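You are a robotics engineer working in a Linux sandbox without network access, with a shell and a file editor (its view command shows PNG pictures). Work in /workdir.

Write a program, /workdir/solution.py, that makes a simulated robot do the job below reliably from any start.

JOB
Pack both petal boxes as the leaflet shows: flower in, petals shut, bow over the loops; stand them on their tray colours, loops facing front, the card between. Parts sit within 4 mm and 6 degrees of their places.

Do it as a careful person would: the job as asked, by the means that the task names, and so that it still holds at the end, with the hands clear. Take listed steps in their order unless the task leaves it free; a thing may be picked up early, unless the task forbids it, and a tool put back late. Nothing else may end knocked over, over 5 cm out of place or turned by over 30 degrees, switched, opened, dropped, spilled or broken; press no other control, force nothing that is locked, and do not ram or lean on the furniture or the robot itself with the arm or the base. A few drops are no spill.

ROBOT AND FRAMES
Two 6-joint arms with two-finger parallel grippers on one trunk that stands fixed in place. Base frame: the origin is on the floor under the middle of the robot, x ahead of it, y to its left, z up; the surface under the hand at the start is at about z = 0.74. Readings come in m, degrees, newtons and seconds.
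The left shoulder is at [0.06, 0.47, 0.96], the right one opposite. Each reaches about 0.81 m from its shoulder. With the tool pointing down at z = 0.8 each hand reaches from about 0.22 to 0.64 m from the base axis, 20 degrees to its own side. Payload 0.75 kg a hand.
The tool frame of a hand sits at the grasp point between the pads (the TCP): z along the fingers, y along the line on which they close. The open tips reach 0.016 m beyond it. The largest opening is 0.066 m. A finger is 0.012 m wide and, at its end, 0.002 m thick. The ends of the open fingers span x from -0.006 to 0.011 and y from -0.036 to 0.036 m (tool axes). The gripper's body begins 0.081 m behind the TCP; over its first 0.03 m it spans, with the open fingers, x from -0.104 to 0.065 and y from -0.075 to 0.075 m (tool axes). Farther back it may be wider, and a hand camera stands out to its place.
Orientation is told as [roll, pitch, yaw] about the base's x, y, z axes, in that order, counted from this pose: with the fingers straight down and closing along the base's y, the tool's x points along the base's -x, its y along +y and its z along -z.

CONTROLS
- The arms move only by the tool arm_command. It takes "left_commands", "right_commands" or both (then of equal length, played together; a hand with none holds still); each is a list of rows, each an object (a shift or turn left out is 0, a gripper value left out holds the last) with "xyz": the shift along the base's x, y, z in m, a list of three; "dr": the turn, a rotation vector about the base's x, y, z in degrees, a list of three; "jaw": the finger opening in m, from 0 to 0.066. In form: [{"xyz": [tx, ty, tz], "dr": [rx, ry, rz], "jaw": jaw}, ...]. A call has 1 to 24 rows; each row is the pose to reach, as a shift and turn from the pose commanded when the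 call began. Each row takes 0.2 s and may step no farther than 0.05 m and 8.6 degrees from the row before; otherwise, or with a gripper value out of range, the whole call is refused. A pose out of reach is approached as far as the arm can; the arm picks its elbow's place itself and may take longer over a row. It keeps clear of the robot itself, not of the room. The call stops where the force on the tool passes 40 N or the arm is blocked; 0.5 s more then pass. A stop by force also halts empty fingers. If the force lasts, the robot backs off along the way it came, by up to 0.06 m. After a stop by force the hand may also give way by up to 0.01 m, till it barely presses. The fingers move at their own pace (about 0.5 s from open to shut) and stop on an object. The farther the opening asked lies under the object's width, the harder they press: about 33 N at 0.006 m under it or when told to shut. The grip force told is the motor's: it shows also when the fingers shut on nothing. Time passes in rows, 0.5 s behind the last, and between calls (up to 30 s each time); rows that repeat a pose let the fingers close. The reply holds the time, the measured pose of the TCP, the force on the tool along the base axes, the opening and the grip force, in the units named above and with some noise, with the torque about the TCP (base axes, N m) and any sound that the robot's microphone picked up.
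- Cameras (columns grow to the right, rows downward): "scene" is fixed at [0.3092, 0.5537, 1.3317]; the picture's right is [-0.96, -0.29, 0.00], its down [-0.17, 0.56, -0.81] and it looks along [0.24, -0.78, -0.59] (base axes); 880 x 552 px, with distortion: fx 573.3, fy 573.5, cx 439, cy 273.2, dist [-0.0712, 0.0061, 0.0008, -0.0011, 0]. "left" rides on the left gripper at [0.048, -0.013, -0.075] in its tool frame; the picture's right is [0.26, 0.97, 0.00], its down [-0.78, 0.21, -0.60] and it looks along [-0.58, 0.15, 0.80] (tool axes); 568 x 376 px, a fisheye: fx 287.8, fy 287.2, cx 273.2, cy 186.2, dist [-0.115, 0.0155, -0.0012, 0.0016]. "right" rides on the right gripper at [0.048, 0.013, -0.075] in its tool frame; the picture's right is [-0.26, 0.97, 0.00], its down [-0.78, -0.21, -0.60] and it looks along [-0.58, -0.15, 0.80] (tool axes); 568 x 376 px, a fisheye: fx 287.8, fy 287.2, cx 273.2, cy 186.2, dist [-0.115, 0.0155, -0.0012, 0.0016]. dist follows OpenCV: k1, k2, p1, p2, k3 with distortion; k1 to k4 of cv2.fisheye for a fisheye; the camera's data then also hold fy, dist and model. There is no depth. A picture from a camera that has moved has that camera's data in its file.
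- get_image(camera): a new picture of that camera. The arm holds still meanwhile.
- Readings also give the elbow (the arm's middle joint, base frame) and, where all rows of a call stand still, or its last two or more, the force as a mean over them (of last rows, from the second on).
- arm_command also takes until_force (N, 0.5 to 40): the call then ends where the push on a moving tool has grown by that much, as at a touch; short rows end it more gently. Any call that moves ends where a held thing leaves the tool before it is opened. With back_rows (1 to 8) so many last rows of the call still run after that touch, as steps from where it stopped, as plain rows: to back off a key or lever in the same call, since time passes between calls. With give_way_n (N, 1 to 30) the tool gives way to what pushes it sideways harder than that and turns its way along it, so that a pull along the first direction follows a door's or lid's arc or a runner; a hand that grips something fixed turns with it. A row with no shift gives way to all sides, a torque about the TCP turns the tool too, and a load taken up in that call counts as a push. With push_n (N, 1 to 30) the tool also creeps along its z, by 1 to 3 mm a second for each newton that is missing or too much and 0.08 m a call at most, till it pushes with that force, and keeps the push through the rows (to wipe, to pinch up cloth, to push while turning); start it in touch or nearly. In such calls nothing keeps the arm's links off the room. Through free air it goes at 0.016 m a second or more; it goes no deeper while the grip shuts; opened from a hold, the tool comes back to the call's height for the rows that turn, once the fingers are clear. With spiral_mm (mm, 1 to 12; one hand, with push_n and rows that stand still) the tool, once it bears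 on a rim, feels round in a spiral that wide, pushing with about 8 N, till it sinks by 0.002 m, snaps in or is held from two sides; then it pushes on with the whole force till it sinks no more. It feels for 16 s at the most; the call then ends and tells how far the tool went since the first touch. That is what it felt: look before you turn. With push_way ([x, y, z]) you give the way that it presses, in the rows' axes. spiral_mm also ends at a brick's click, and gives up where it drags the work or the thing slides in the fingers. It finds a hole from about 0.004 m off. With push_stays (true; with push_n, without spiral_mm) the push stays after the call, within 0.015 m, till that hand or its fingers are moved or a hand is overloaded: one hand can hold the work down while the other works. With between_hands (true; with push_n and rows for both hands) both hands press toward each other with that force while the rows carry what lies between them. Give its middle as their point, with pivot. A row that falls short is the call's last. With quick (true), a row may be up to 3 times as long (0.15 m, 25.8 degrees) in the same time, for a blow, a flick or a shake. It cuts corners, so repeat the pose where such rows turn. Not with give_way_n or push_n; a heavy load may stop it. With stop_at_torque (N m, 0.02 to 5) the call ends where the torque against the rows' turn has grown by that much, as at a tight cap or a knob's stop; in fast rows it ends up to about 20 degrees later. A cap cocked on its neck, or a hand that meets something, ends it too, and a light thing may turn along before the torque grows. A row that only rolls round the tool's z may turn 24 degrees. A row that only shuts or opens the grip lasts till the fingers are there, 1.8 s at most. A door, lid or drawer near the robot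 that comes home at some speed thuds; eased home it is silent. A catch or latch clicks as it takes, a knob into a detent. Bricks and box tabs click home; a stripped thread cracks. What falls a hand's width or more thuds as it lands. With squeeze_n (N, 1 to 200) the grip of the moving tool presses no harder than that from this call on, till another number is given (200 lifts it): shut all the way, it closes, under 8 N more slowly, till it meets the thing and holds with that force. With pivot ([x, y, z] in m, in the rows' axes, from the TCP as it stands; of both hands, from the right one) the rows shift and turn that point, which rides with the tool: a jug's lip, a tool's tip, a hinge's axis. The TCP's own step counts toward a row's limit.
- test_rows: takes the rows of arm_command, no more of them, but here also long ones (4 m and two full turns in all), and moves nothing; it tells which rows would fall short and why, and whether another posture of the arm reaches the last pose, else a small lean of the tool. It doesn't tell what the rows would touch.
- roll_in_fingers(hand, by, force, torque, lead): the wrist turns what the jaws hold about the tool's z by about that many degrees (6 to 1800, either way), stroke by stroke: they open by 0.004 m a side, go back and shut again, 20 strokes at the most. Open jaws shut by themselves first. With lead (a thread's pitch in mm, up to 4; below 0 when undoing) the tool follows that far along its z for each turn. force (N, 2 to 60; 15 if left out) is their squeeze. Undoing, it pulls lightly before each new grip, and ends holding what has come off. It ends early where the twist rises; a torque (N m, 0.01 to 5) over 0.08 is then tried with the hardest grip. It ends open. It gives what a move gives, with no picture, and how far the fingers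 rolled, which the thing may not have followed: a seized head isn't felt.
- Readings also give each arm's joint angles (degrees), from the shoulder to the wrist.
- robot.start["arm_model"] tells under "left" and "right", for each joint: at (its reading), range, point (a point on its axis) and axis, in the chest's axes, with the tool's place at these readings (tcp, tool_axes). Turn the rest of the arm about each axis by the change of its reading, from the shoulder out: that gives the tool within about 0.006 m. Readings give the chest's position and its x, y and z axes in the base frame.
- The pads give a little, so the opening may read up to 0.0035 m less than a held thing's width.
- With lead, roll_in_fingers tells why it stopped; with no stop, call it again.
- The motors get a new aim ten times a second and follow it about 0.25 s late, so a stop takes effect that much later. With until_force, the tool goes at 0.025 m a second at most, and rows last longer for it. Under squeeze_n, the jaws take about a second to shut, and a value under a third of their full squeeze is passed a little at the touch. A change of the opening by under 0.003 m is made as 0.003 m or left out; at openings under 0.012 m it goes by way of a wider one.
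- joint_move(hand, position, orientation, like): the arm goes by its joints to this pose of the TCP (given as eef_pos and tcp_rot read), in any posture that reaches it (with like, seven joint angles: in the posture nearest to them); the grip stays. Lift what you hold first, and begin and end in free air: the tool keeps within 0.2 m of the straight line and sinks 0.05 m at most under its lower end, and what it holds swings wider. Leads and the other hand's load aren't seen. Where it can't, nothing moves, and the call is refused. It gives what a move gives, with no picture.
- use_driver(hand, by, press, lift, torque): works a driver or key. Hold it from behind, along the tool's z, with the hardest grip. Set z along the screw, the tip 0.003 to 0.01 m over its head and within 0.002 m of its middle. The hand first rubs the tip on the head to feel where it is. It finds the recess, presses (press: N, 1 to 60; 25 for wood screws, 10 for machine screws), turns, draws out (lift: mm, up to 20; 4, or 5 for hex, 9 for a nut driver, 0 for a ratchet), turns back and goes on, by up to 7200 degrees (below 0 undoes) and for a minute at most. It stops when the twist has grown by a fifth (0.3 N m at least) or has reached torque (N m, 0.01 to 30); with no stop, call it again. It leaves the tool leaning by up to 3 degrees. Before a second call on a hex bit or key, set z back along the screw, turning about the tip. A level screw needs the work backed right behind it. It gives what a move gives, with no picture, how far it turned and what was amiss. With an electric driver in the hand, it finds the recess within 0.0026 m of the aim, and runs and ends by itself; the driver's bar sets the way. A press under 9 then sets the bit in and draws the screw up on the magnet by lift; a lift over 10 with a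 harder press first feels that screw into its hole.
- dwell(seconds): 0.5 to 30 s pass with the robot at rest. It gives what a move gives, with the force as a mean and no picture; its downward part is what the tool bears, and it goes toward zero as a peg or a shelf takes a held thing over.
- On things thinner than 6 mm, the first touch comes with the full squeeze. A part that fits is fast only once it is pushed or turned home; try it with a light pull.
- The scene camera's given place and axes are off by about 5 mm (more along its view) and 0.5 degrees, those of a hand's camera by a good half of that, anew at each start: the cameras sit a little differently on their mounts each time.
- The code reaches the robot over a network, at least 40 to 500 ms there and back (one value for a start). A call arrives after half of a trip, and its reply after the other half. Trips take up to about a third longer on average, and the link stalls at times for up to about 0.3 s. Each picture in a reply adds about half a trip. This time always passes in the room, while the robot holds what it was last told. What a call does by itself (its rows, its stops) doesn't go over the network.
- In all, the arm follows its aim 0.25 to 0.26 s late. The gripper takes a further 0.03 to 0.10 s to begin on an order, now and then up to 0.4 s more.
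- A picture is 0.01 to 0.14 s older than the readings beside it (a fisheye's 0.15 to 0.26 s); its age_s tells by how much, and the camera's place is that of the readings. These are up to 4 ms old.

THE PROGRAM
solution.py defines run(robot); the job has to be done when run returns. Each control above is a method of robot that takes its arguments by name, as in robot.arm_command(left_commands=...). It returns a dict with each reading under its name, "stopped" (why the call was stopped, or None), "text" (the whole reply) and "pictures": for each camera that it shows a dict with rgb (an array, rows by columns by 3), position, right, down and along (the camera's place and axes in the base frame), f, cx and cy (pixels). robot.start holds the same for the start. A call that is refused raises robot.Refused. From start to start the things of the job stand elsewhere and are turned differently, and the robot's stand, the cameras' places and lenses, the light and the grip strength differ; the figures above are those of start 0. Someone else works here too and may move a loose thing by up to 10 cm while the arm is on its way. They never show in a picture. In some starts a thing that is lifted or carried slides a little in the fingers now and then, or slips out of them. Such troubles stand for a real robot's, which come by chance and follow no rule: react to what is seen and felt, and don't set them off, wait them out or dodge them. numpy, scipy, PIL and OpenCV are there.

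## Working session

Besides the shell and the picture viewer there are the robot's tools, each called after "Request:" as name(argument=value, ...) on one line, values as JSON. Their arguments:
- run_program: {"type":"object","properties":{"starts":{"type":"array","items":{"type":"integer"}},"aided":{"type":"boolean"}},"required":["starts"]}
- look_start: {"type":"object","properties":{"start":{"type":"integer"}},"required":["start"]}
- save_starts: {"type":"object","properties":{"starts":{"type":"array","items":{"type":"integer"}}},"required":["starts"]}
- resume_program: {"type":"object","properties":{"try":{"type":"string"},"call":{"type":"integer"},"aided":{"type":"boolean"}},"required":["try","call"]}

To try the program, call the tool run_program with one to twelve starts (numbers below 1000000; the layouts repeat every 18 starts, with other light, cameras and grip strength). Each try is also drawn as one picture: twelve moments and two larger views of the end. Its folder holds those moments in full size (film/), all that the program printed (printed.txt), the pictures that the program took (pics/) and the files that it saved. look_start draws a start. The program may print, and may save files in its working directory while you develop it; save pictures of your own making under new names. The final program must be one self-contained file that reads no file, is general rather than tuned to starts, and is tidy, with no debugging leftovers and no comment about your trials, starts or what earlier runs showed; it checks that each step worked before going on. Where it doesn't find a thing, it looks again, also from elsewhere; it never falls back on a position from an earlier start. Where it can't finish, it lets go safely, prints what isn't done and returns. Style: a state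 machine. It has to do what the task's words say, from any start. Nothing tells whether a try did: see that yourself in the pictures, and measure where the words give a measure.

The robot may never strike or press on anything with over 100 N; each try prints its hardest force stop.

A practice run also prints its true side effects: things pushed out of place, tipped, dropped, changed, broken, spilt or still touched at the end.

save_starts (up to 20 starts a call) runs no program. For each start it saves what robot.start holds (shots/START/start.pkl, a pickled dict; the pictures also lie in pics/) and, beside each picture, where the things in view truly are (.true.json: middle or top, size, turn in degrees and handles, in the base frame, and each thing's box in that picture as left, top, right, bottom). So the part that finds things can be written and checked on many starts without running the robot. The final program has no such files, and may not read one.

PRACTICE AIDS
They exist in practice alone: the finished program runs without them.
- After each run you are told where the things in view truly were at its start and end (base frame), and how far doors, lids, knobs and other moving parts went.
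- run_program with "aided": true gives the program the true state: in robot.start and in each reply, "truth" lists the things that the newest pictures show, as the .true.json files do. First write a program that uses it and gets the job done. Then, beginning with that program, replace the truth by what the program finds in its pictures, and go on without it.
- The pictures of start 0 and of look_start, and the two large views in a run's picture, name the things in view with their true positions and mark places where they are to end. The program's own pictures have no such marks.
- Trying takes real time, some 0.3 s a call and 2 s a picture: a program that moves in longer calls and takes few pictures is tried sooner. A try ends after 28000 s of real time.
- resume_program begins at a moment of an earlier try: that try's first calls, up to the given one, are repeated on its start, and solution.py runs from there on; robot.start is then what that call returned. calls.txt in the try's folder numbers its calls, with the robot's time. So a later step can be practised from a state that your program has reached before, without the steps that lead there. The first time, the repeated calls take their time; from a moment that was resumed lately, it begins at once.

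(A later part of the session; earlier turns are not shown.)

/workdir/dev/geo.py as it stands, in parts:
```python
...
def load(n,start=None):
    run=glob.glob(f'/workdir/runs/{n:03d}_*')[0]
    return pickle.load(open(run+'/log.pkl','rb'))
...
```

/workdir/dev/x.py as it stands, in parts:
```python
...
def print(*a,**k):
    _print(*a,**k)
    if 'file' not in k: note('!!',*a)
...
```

View /workdir/runs/068_start183/film.png

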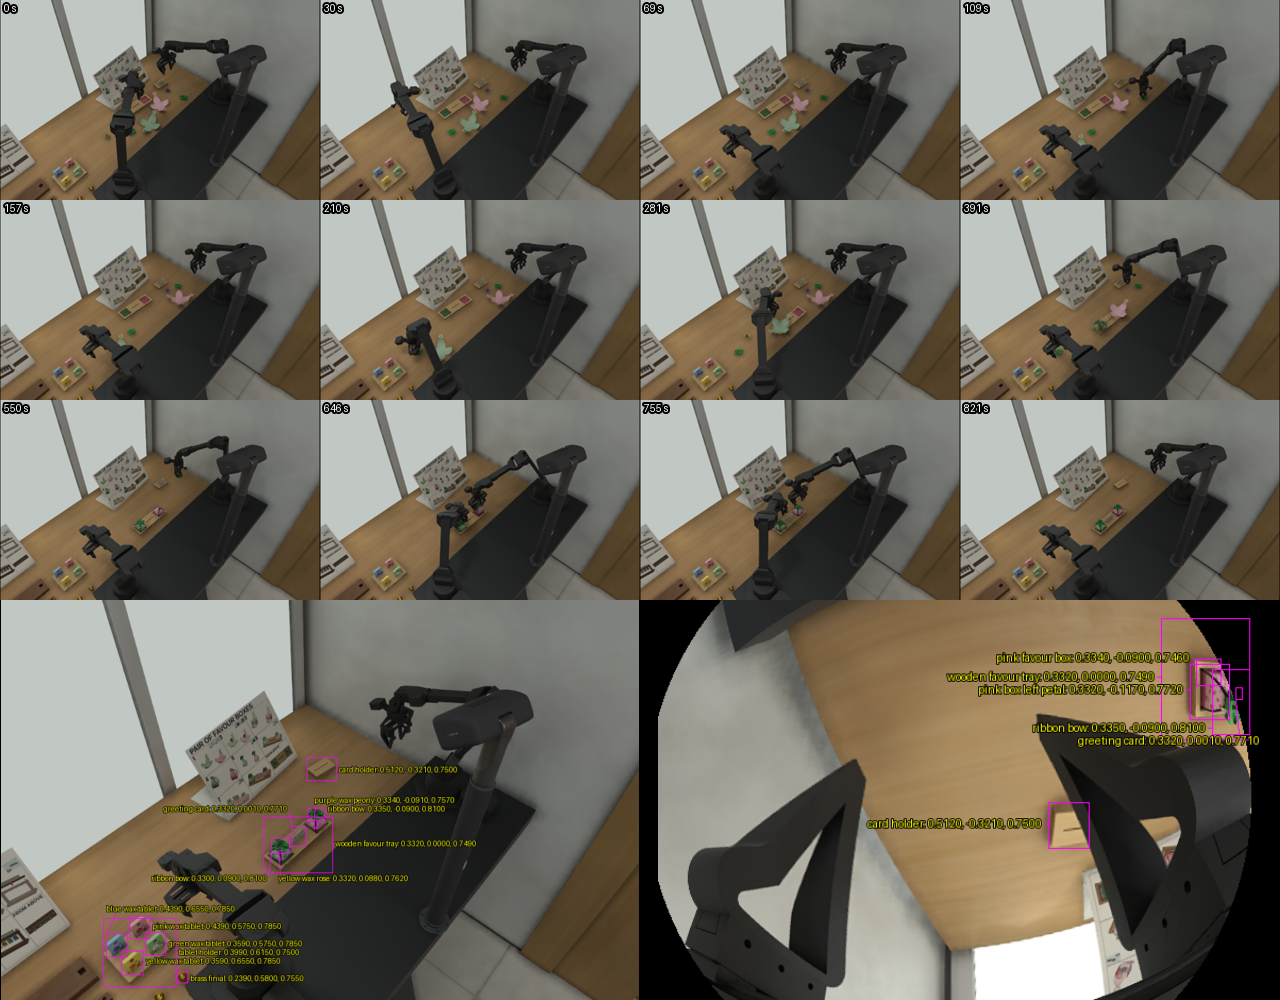

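```bash
cd /workdir && ls shots | head -30; python3 - <<'E'
import json,glob
for s in range(18):
    f=glob.glob(f'shots/{s}/**/*scene*.true.json',recursive=True)
    if not f: continue
    d=json.load(open(f[0]))
    L=d if isinstance(d,list) else d.get('things',d)
    if s==0: print(json.dumps(L)[:2500])
    for t in (L if isinstance(L,list) else L.values()):
        if 'tray' in str(t.get('name','')): print(s,t)
E
```

```text
0
1
10
11
12
13
14
15
16
17
2
3
4
5
6
7
8
9
[{"name": "wooden favour tray", "centre": [0.557, -0.152, 0.749], "size": [0.265, 0.082, 0.018], "yaw": -61.0, "tilt": 0, "foot_top_z": [0.74, 0.758], "box": [383, 244, 461, 354]}, {"name": "green favour box", "centre": [0.342, 0.002, 0.74], "size": [0.056, 0.056, 0.001], "yaw": -27.0, "tilt": 0, "foot_top_z": [0.74, 0.741], "box": [502, 371, 559, 415]}, {"name": "yellow wax rose", "centre": [0.522, 0.126, 0.755], "size": [0.038, 0.037, 0.03], "yaw": 118.0, "tilt": 0, "foot_top_z": [0.74, 0.77], "box": [359, 409, 389, 437]}, {"name": "ribbon bow", "centre": [0.312, 0.101, 0.746], "size": [0.055, 0.042, 0.013], "yaw": 142.0, "tilt": 0, "foot_top_z": [0.74, 0.753], "box": [518, 432, 565, 472]}, {"name": "pink favour box", "centre": [0.367, -0.254, 0.74], "size": [0.056, 0.056, 0.001], "yaw": -5.0, "tilt": 0, "foot_top_z": [0.74, 0.741], "box": [521, 272, 560, 296]}, {"name": "purple wax peony", "centre": [0.341, -0.43, 0.75], "size": [0.038, 0.037, 0.02], "yaw": 173.0, "tilt": 0, "foot_top_z": [0.74, 0.76], "box": [563, 224, 578, 238]}, {"name": "ribbon bow", "centre": [0.454, -0.451, 0.746], "size": [0.055, 0.042, 0.013], "yaw": 91.0, "tilt": 0, "foot_top_z": [0.74, 0.753], "box": [502, 208, 523, 225]}, {"name": "greeting card", "centre": [0.631, -0.399, 0.773], "size": [0.07, 0.001, 0.05], "yaw": -58.0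, "tilt": 0, "foot_top_z": [0.748, 0.798], "box": [418, 185, 428, 218]}, {"name": "green box left petal", "centre": [0.365, 0.047, 0.752], "handles": [[0.374, 0.063, 0.764]], "moves": "turns", "axis": [-0.89, 0.46, 0.0], "pivot": [0.355, 0.027, 0.741], "now": 72.0, "shut_open": [0.0, 70.0], "box": [490, 392, 533, 418]}, {"name": "green box front loop petal", "centre": [0.292, 0.028, 0.757], "handles": [[0.281, 0.033, 0.763]], "moves": "turns", "axis": [-0.46, -0.89, 0.0], "pivot": [0.317, 0.015, 0.741], "now": 72.0, "shut_open": [0.0, 70.0], "box": [534, 392, 600, 419]}, {"name": "green box back loop petal", "centre": [0.393, -0.024, 0.757], "handles": [[0.404, -0.03, 0.763]], "moves": "turns", "axis": [0.46, 0.89, 0.0], "pivot": [0.367, -0.011, 0.741], "now": 72.0, "shut_open": [0.0, 70.0], "box": [476, 329, 526, 392]}, {"name": "green box right petal", "centre": [0.319, -0.043, 0.752], "handles": [[0.311, -0.059, 0.764]], "moves": "turns", "axis": [0.89, -0.46, 0.0], "pivot": [0.33, -0.023, 0.741], "now": 72.0, "shut_open": [0.0, 70.0], "box": [527, 347, 570, 391]}, {"name": "pink box right petal", "centre": [0.363, -0.304, 0.752], "handles": [[0.361, -0.32
0 {'name': 'wooden favour tray', 'centre': [0.557, -0.152, 0.749], 'size': [0.265, 0.082, 0.018], 'yaw': -61.0, 'tilt': 0, 'foot_top_z': [0.74, 0.758], 'box': [383, 244, 461, 354]}
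1 {'name': 'wooden favour tray', 'centre': [0.492, -0.032, 0.749], 'size': [0.265, 0.082, 0.018], 'yaw': -88.0, 'tilt': 0, 'foot_top_z': [0.74, 0.758], 'box': [270, 196, 386, 297]}
2 {'name': 'wooden favour tray', 'centre': [0.494, -0.03, 0.749], 'size': [0.265, 0.082, 0.018], 'yaw': -90.0, 'tilt': 0, 'foot_top_z': [0.74, 0.758], 'box': [303, 207, 430, 332]}
3 {'name': 'wooden favour tray', 'centre': [0.494, -0.023, 0.749], 'size': [0.265, 0.082, 0.018], 'yaw': -95.0, 'tilt': 0, 'foot_top_z': [0.74, 0.758], 'box': [305, 195, 445, 285]}
4 {'name': 'wooden favour tray', 'centre': [0.52, -0.048, 0.749], 'size': [0.265, 0.082, 0.018], 'yaw': -96.0, 'tilt': 0, 'foot_top_z': [0.74, 0.758], 'box': [379, 198, 513, 260]}
5 {'name': 'wooden favour tray', 'centre': [0.487, -0.017, 0.749], 'size': [0.265, 0.082, 0.018], 'yaw': -86.0, 'tilt': 0, 'foot_top_z': [0.74, 0.758], 'box': [296, 188, 434, 295]}
6 {'name': 'wooden favour tray', 'centre': [0.538, -0.063, 0.749], 'size': [0.265, 0.082, 0.018], 'yaw': -84.0, 'tilt': 0, 'foot_top_z': [0.74, 0.758], 'box': [383, 175, 552, 320]}
7 {'name': 'wooden favour tray', 'centre': [0.502, -0.042, 0.749], 'size': [0.265, 0.082, 0.018], 'yaw': -91.0, 'tilt': 0, 'foot_top_z': [0.74, 0.758], 'box': [314, 240, 444, 316]}
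8 {'name': 'wooden favour tray', 'centre': [0.557, -0.061, 0.749], 'size': [0.265, 0.082, 0.018], 'yaw': -94.0, 'tilt': 0, 'foot_top_z': [0.74, 0.758], 'box': [365, 229, 403, 255]}
9 {'name': 'wooden favour tray', 'centre': [0.51, -0.004, 0.749], 'size': [0.265, 0.082, 0.018], 'yaw': -80.0, 'tilt': 0, 'foot_top_z': [0.74, 0.758], 'box': [285, 224, 364, 353]}
10 {'name': 'wooden favour tray', 'centre': [0.572, -0.06, 0.749], 'size': [0.265, 0.082, 0.018], 'yaw': -103.0, 'tilt': 0, 'foot_top_z': [0.74, 0.758], 'box': [336, 207, 440, 309]}
11 {'name': 'wooden favour tray', 'centre': [0.504, 0.009, 0.749], 'size': [0.265, 0.082, 0.018], 'yaw': 76.0, 'tilt': 0, 'foot_top_z': [0.74, 0.758], 'box': [332, 228, 477, 339]}
12 {'name': 'wooden favour tray', 'centre': [0.491, -0.019, 0.749], 'size': [0.265, 0.082, 0.018], 'yaw': -90.0, 'tilt': 0, 'foot_top_z': [0.74, 0.758], 'box': [327, 201, 410, 299]}
13 {'name': 'wooden favour tray', 'centre': [0.473, -0.048, 0.749], 'size': [0.265, 0.082, 0.018], 'yaw': -81.0, 'tilt': 0, 'foot_top_z': [0.74, 0.758], 'box': [380, 255, 436, 314]}
14 {'name': 'wooden favour tray', 'centre': [0.481, -0.052, 0.749], 'size': [0.265, 0.082, 0.018], 'yaw': -82.0, 'tilt': 0, 'foot_top_z': [0.74, 0.758], 'box': [381, 267, 431, 323]}
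15 {'name': 'wooden favour tray', 'centre': [0.594, -0.03, 0.749], 'size': [0.265, 0.082, 0.018], 'yaw': -90.0, 'tilt': 0, 'foot_top_z': [0.74, 0.758], 'box': [329, 232, 427, 384]}
16 {'name': 'wooden favour tray', 'centre': [0.584, 0.024, 0.749], 'size': [0.265, 0.082, 0.018], 'yaw': -82.0, 'tilt': 0, 'foot_top_z': [0.74, 0.758], 'box': [218, 218, 359, 347]}
17 {'name': 'wooden favour tray', 'centre': [0.494, -0.04, 0.749], 'size': [0.265, 0.082, 0.018], 'yaw': -93.0, 'tilt': 0, 'foot_top_z': [0.74, 0.758], 'box': [334, 184, 435, 272]}
```

View /workdir/start0/pics/000_scene.png

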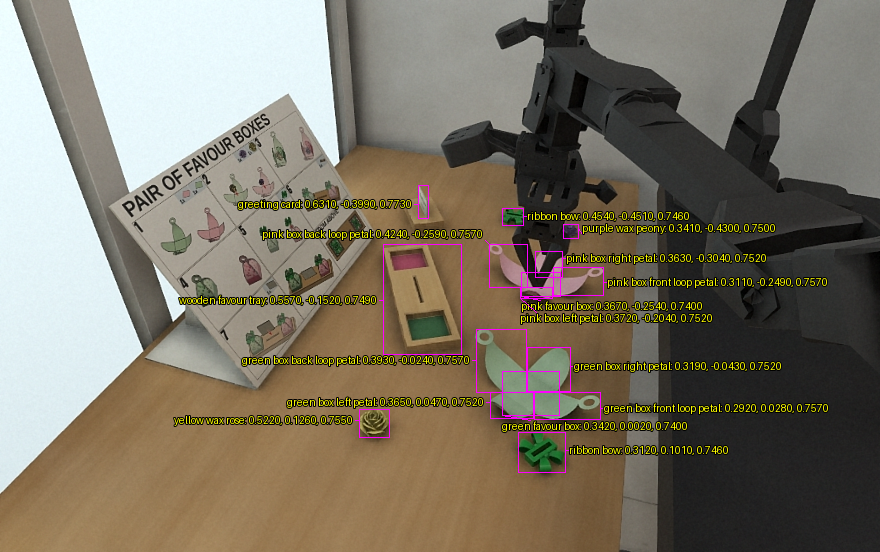

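```bash
cd /workdir && cp -r src tmp/src_1425 && awk 'length>120 {print FILENAME":"FNR": "$0}' src/*.py; cat tmp/ed.py
```

```text
src/a_core.py:224:                     {"xyz": (p - p0).tolist(), "dr": turn_of(R @ R0.T).tolist(), **({} if jaw is None else {"jaw": float(jaw)})}
src/a_core.py:251:         """Turn the command of the last joint by these angles for each hand, so that the other joints stay as they are."""
src/a_core.py:260:         self.send({hand: [(self[hand].command[0] + shift, self[hand].command[1], None)] for hand, shift in shifts.items()})
src/a_core.py:282:             off = {hand: goal for hand, goal in goals.items() if np.linalg.norm(self[hand].pose[0] - goal[0]) > within + lenience}
src/a_core.py:288:         self.take(self.robot.arm_command(**{hand + "_commands": [{"jaw": float(width)}] * rows for hand in hands}, **options))
src/b_vision.py:4: HUES = {"wood": (0, 0), "green": (-0.36, 0.17), "pink": (0.01, 0.39), "green felt": (-0.65, 0), "pink felt": (0.5, 0.57),
src/b_vision.py:7: IN_FRONT = {"box": ("bow", "rose", "peony"), "tray": ("green", "pink", "grey")}      # colours that may hide a kind of thing
src/b_vision.py:80:         self.told = np.array(picture["position"]), squared(np.transpose([picture[k] for k in ("right", "down", "along")]))
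src/b_vision.py:139:         filled = sample(self.draw(quads, pose, 2), (uv[:, None] + n[:, None] * np.array([-2.2, -0.9, 0.9, 2.2])[:, None]) * 2 + 0.5) > 128
src/b_vision.py:217: CARDBOARD = 0.2, 0.55       # what a petal's thickness hides of its angle: across the box from the camera, and on its side
src/b_vision.py:231:     return joined([placed(SIDE_PETAL if k % 2 else LOOP_PETAL, *petal_frame(k, angles[k])) for k in range(4)] + [BOX_FLOOR])
src/b_vision.py:315: FINGER = np.array([[8.79, 0, 15.9], [-1.34, 0, 15.88], [-22.31, 5.33, -48], [9.07, 1.86, 14.13], [20.41, 23.05, -39.5]]) / 1000
src/b_vision.py:389:         fall = -brightening(bright, line, n) * ((brightening(light, line, n) < -0.3) & (sample(petal, line - 4 * n) > 0.5)
src/b_vision.py:420:         peaks = [i for i in range(1, len(rise)) if rise[i] == rise[max(0, i - 10):i + 11].max() > max(0.07, 0.4 * rise.max())]
src/b_vision.py:426:         box[6 + k] = angles[i] + (weight @ off) / (weight @ lever) + CARDBOARD[int((pose[0] - p) @ R[:, 1] * (2 - k) > 0)]
src/b_vision.py:439:     found = [(on_level(pose, view.lens.rays(middle), z), area) for middle, area in zip(middles[1:], stats[1:, 4]) if area > 12]
src/b_vision.py:454:     _, best, _, at = cv2.minMaxLoc(cv2.matchTemplate(window, inside / inside.sum() - around / around.sum(), cv2.TM_CCORR))
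src/b_vision.py:469:     holder = view.draw(placed(HOLDER, np.r_[p[:2], TABLE], R)[0][-1:], pose) > view.draw(placed(card_shape(card[6]), p, R)[0], pose)
src/b_vision.py:577:         hidden = (view.dark & ~view.grooves() if kind == "tray" else view.dark) | solid(view.mask(*IN_FRONT.get(kind, ())), 4)
src/b_vision.py:578:         lowest = start[2] + 0.014 if kind == "box" and start[6:].mean() < 40 else -np.inf      # its foot is hidden or in shade
src/b_vision.py:610:         close = np.abs(r) < (max(2.5, 0.0015 / pixel, 2 * rough) if kind in ("flower", "bow", "card") else max(1.5, 0.0007 / pixel))
src/b_vision.py:611:         return Fit(self.x + gain @ change, (P + P.T) / 2, close.sum() / max(sum(pair[3] for pair in pairs.values()), 12),
src/b_vision.py:628:             np.r_[0.03, 0.03, height, 0.1 if kind == "flower" else 10, lean, lean, [petals if kind == "box" else 0.0003] * len(more)])
src/b_vision.py:686:         world.loosen(name, [0.0004, 0.0004, 0.0001, 3 if kind_of(name) == "bow" else 0.2] + [0, 0] + [0.5] * 4 * (kind_of(name) == "box"))
src/b_vision.py:738:                 fit = self.attempt(view, name, start, spread, (5, 4, 3, 3) if loose and name not in self.fallen else self.reaches(view, name))
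src/c_moves.py:35: HAND_CORNERS = np.array([[x, y * side, z] for x, y, z in ((0.03, 0.075, -0.065), (-0.03, 0.075, -0.065), (0.03, 0.075, -0.11),
src/c_moves.py:36:                                                           (-0.03, 0.075, -0.11), (0.068, 0.03, -0.07), (0.068, 0.03, -0.11),
src/c_moves.py:117:             for cost, pose in leaning(p + UP * 0.006, p[2] + 0.003, R @ Rz(across) @ DOWN, (0, 12, -12, 24, -24, 36, -36)):
src/c_moves.py:121:             for cost, pose in leaning(p + UP * 0.044, p[2] + 0.034, R @ turn([tilt, 0, 0]) @ DOWN, (0, 10, -10, 20, -20, 30, -30)):
src/c_moves.py:130: LEAFLET = np.array([[0.63 + 0.55 * z, y, TABLE + z] for z in np.arange(0.02, 0.27, 0.03) for y in np.arange(-0.24, 0.3, 0.03)])
src/c_moves.py:131: OTHER_WORK = np.array([[x, y, TABLE + z] for x in np.arange(0.22, 0.5, 0.02) for y, z in ((0.47, 0.03), (0.5, 0.06), (0.54, 0.06))])
src/c_moves.py:239:                 poses = [at_tip(np.r_[(a + (b - a) * t)[:2], np.interp(t, [0, 0.2], [low, level])], turn(rest * t) @ Rz(way * t) @ start[1])
src/c_moves.py:241:                 if all(strain(hand, pose) < np.inf for pose in poses) and self.arms[hand].joint_path(poses, postures(hand, *poses[0])[0]):
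src/c_moves.py:337:         self.holding = self.holding._replace(inside=carried(frame(fit.x[self.world.at[name]]), self.world.camera(view, fit.x),
src/d_job.py:8: ABOVE, PINCH, LOOPS = 0.105, 0.022, 0.075        # the fingers' heights over a box's floor: to look, to pinch, to take the loops
src/d_job.py:10: SINKING = (0.006, 12), (0.009, 20), (0.012, 36), (0.015, 55), (RESTING, 70)      # its floor's heights, with its petals' angles
src/d_job.py:13: WEDGED, OVERTWIST = 4.0, 6.0             # a box's twist when it is wedged in its pocket; how much farther the soft wrist is sent
src/d_job.py:83:         if self.surveys and self.missing(["card"]):      # what only one picture showed may be something else that is grey
src/d_job.py:88:             for x, y, yaw, tilt in ((0.26, 0.12, 15, 0), (0.38, 0.15, 60, 15), (0.5, 0.28, -15, 0), (0.52, 0.36, 105, 0)):
src/d_job.py:90:                     self.travel(hand, at_tip([x, -y * side, TABLE + 0.26 - lower], pointing((yaw - aside) * side, tilt)))
src/d_job.py:135:         middles = np.array([[x, y, TABLE] for x in np.arange(0.25, 0.56, 0.025) for y in np.arange(-0.425, 0.43, 0.025)])
src/d_job.py:141:             free = (apart > 0.018) & (np.abs(outlines[..., 1]).max(1) < 0.465) & (outlines[..., 0].min(1) > STAND_FRONT + 0.008)
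src/d_job.py:198:                 and from_rectangle(self.world[name][None, :3], tray, TRAY_HALF)[0] > 0 and self.room_left(self.points(name)).min() < 0.012]
src/d_job.py:326:         self.expect(bow, self.seat_of_bow(colour), [0.004, 0.004, 0.006, 12, 3, 3] if colour in self.unseated else [0.003, 0.003, 0.0005, 2, 3, 3])
src/d_job.py:329:         floor, yaw = self.world[bow][:3] - UP * BOW_SEAT, self.world[name][3] + wrap(self.world[bow][3] - self.world[name][3], 180)
src/d_job.py:347:         guesses += [[*place[:2], TABLE + 0.012, yaw, *(Rz(yaw + 90 * k) @ [0, 8, 0])[:2], *np.roll([20, 15, 58, 15], k)] for k in range(4)]
src/d_job.py:348:         return self.eyes.choose(view, name, guesses, [0.002, 0.002, 0.0015, 2, 1.5, 1.5, 9, 9, 9, 9], (20, 12, 8, 5, 3, 3))
src/d_job.py:356:             seen = self.eyes.follow(view, name, 0.8) or self.see_open_box(view, colour, self.world[name]) or self.eyes.sight(view, name)
src/d_job.py:372:         """Press lightly on a flower, with shut fingers, so that it goes from one place to another; then rise and look."""
src/d_job.py:416:             (1, 0.09, leant), (1, 0.078, leant), (1, 0.066, leant), (1, 0.066, leant), (1, 0.055, leant), (1, 0.055, leant),
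src/d_job.py:436:                                                 self.tool_over(colour, WEDGED * self.side_of(colour) if self.wedged else None)))
src/d_job.py:453:         twists = self.both(lambda colour: OVERTWIST + (0 if self.wedged else WEDGED - self.twist_of(colour) * self.side_of(colour)))
src/d_job.py:462:             self.expect(colour + " box", (box[:3], Rz(box[3] + WEDGED * self.side_of(colour) - self.twist_of(colour))), [0.001] * 3 + [1] * 4)
src/d_job.py:465:         """Measure the side petals' angles of a box that stands between its hand's fingers; None where they don't show."""
src/d_job.py:470:         self.expect(name, (np.r_[box[:2], TABLE + POCKET_FLOOR], Rz(box[3])), [0.001, 0.001, 0.0003, 1, 0.2, 0.2, 1], box[6:])
src/d_job.py:477:         self.expect("tray", (np.r_[(green + pink)[:2] / 2, TABLE], Rz(heading(pink - green))), [0.002, 0.002, 0.0003, 1, 0.2, 0.2])
src/d_job.py:510:         self.together({hand: [raised(self.arms[hand].pose, z) for z in np.linspace(0, ABOVE - PINCH, 7)] for hand in SIDE}, squeeze_n=200)
src/d_job.py:570:         if name not in self.look(hand, box, name) or np.linalg.norm(self.world[name][:3] - self.seat_of_bow(colour)[0]) > 0.005:
src/d_job.py:613:         self.go(hand, *[self.pose_for((floor + UP * z, axes)) for z, axes in ((0, Rz(yaw)), *[(0.021, Rz(yaw))] * 2, (0.021, turned))],
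src/d_job.py:678:         guesses = [[*values_of(middle + UP * POCKET_RIM - leant[:, 2] * (POCKET_RIM - POCKET_FLOOR), leant), TRAY_TOP - POCKET_FLOOR]
src/d_job.py:680:         if not self.eyes.choose(self.eyes.view(hand), "card", guesses, [0.002, 0.002, 0.0005, 1.5, 3, 3, 0.0005], (12, 8, 5, 3, 3)):
src/d_job.py:703:             self.expect(name, (self.taken_from[0] + UP * 0.006, Rz(self.world[name][3])), [0.004, 0.004, 0.006, 12, 1, 1, 6], [0, 15, 0, 15])
src/e_run.py:30:         Task(State.SEAT), Task(State.STAND), Task(State.CARD), Task(State.UPRIGHT), Task(State.TIGHTEN), Task(State.CHECK)]
src/e_run.py:45:             State.STAND: packer.stand, State.CARD: packer.card, State.UPRIGHT: packer.upright, State.TIGHTEN: packer.tighten,
src/e_run.py:77:             self.task = Task(State.END) if task.state is State.FINISH else (self.left_to_do() or [Task(State.FINISH)])[0]
src/e_run.py:85:     print("Not done: " + "; ".join(undone) if undone else "Both boxes are packed and on the tray, the card between them.")
class Ed:
    def __init__(s,fn): s.fn='/workdir/src/'+fn; s.s=open(s.fn).read()
    def __call__(s,a,b):
        assert s.s.count(a)==1,(s.s.count(a),a)
        s.s=s.s.replace(a,b); open(s.fn,'w').write(s.s)
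    def between(s,a,b,new):
        i=s.s.index(a); j=s.s.index(b,i+1) if b else len(s.s)
        s.s=s.s[:i]+new+s.s[j:]; open(s.fn,'w').write(s.s)
```

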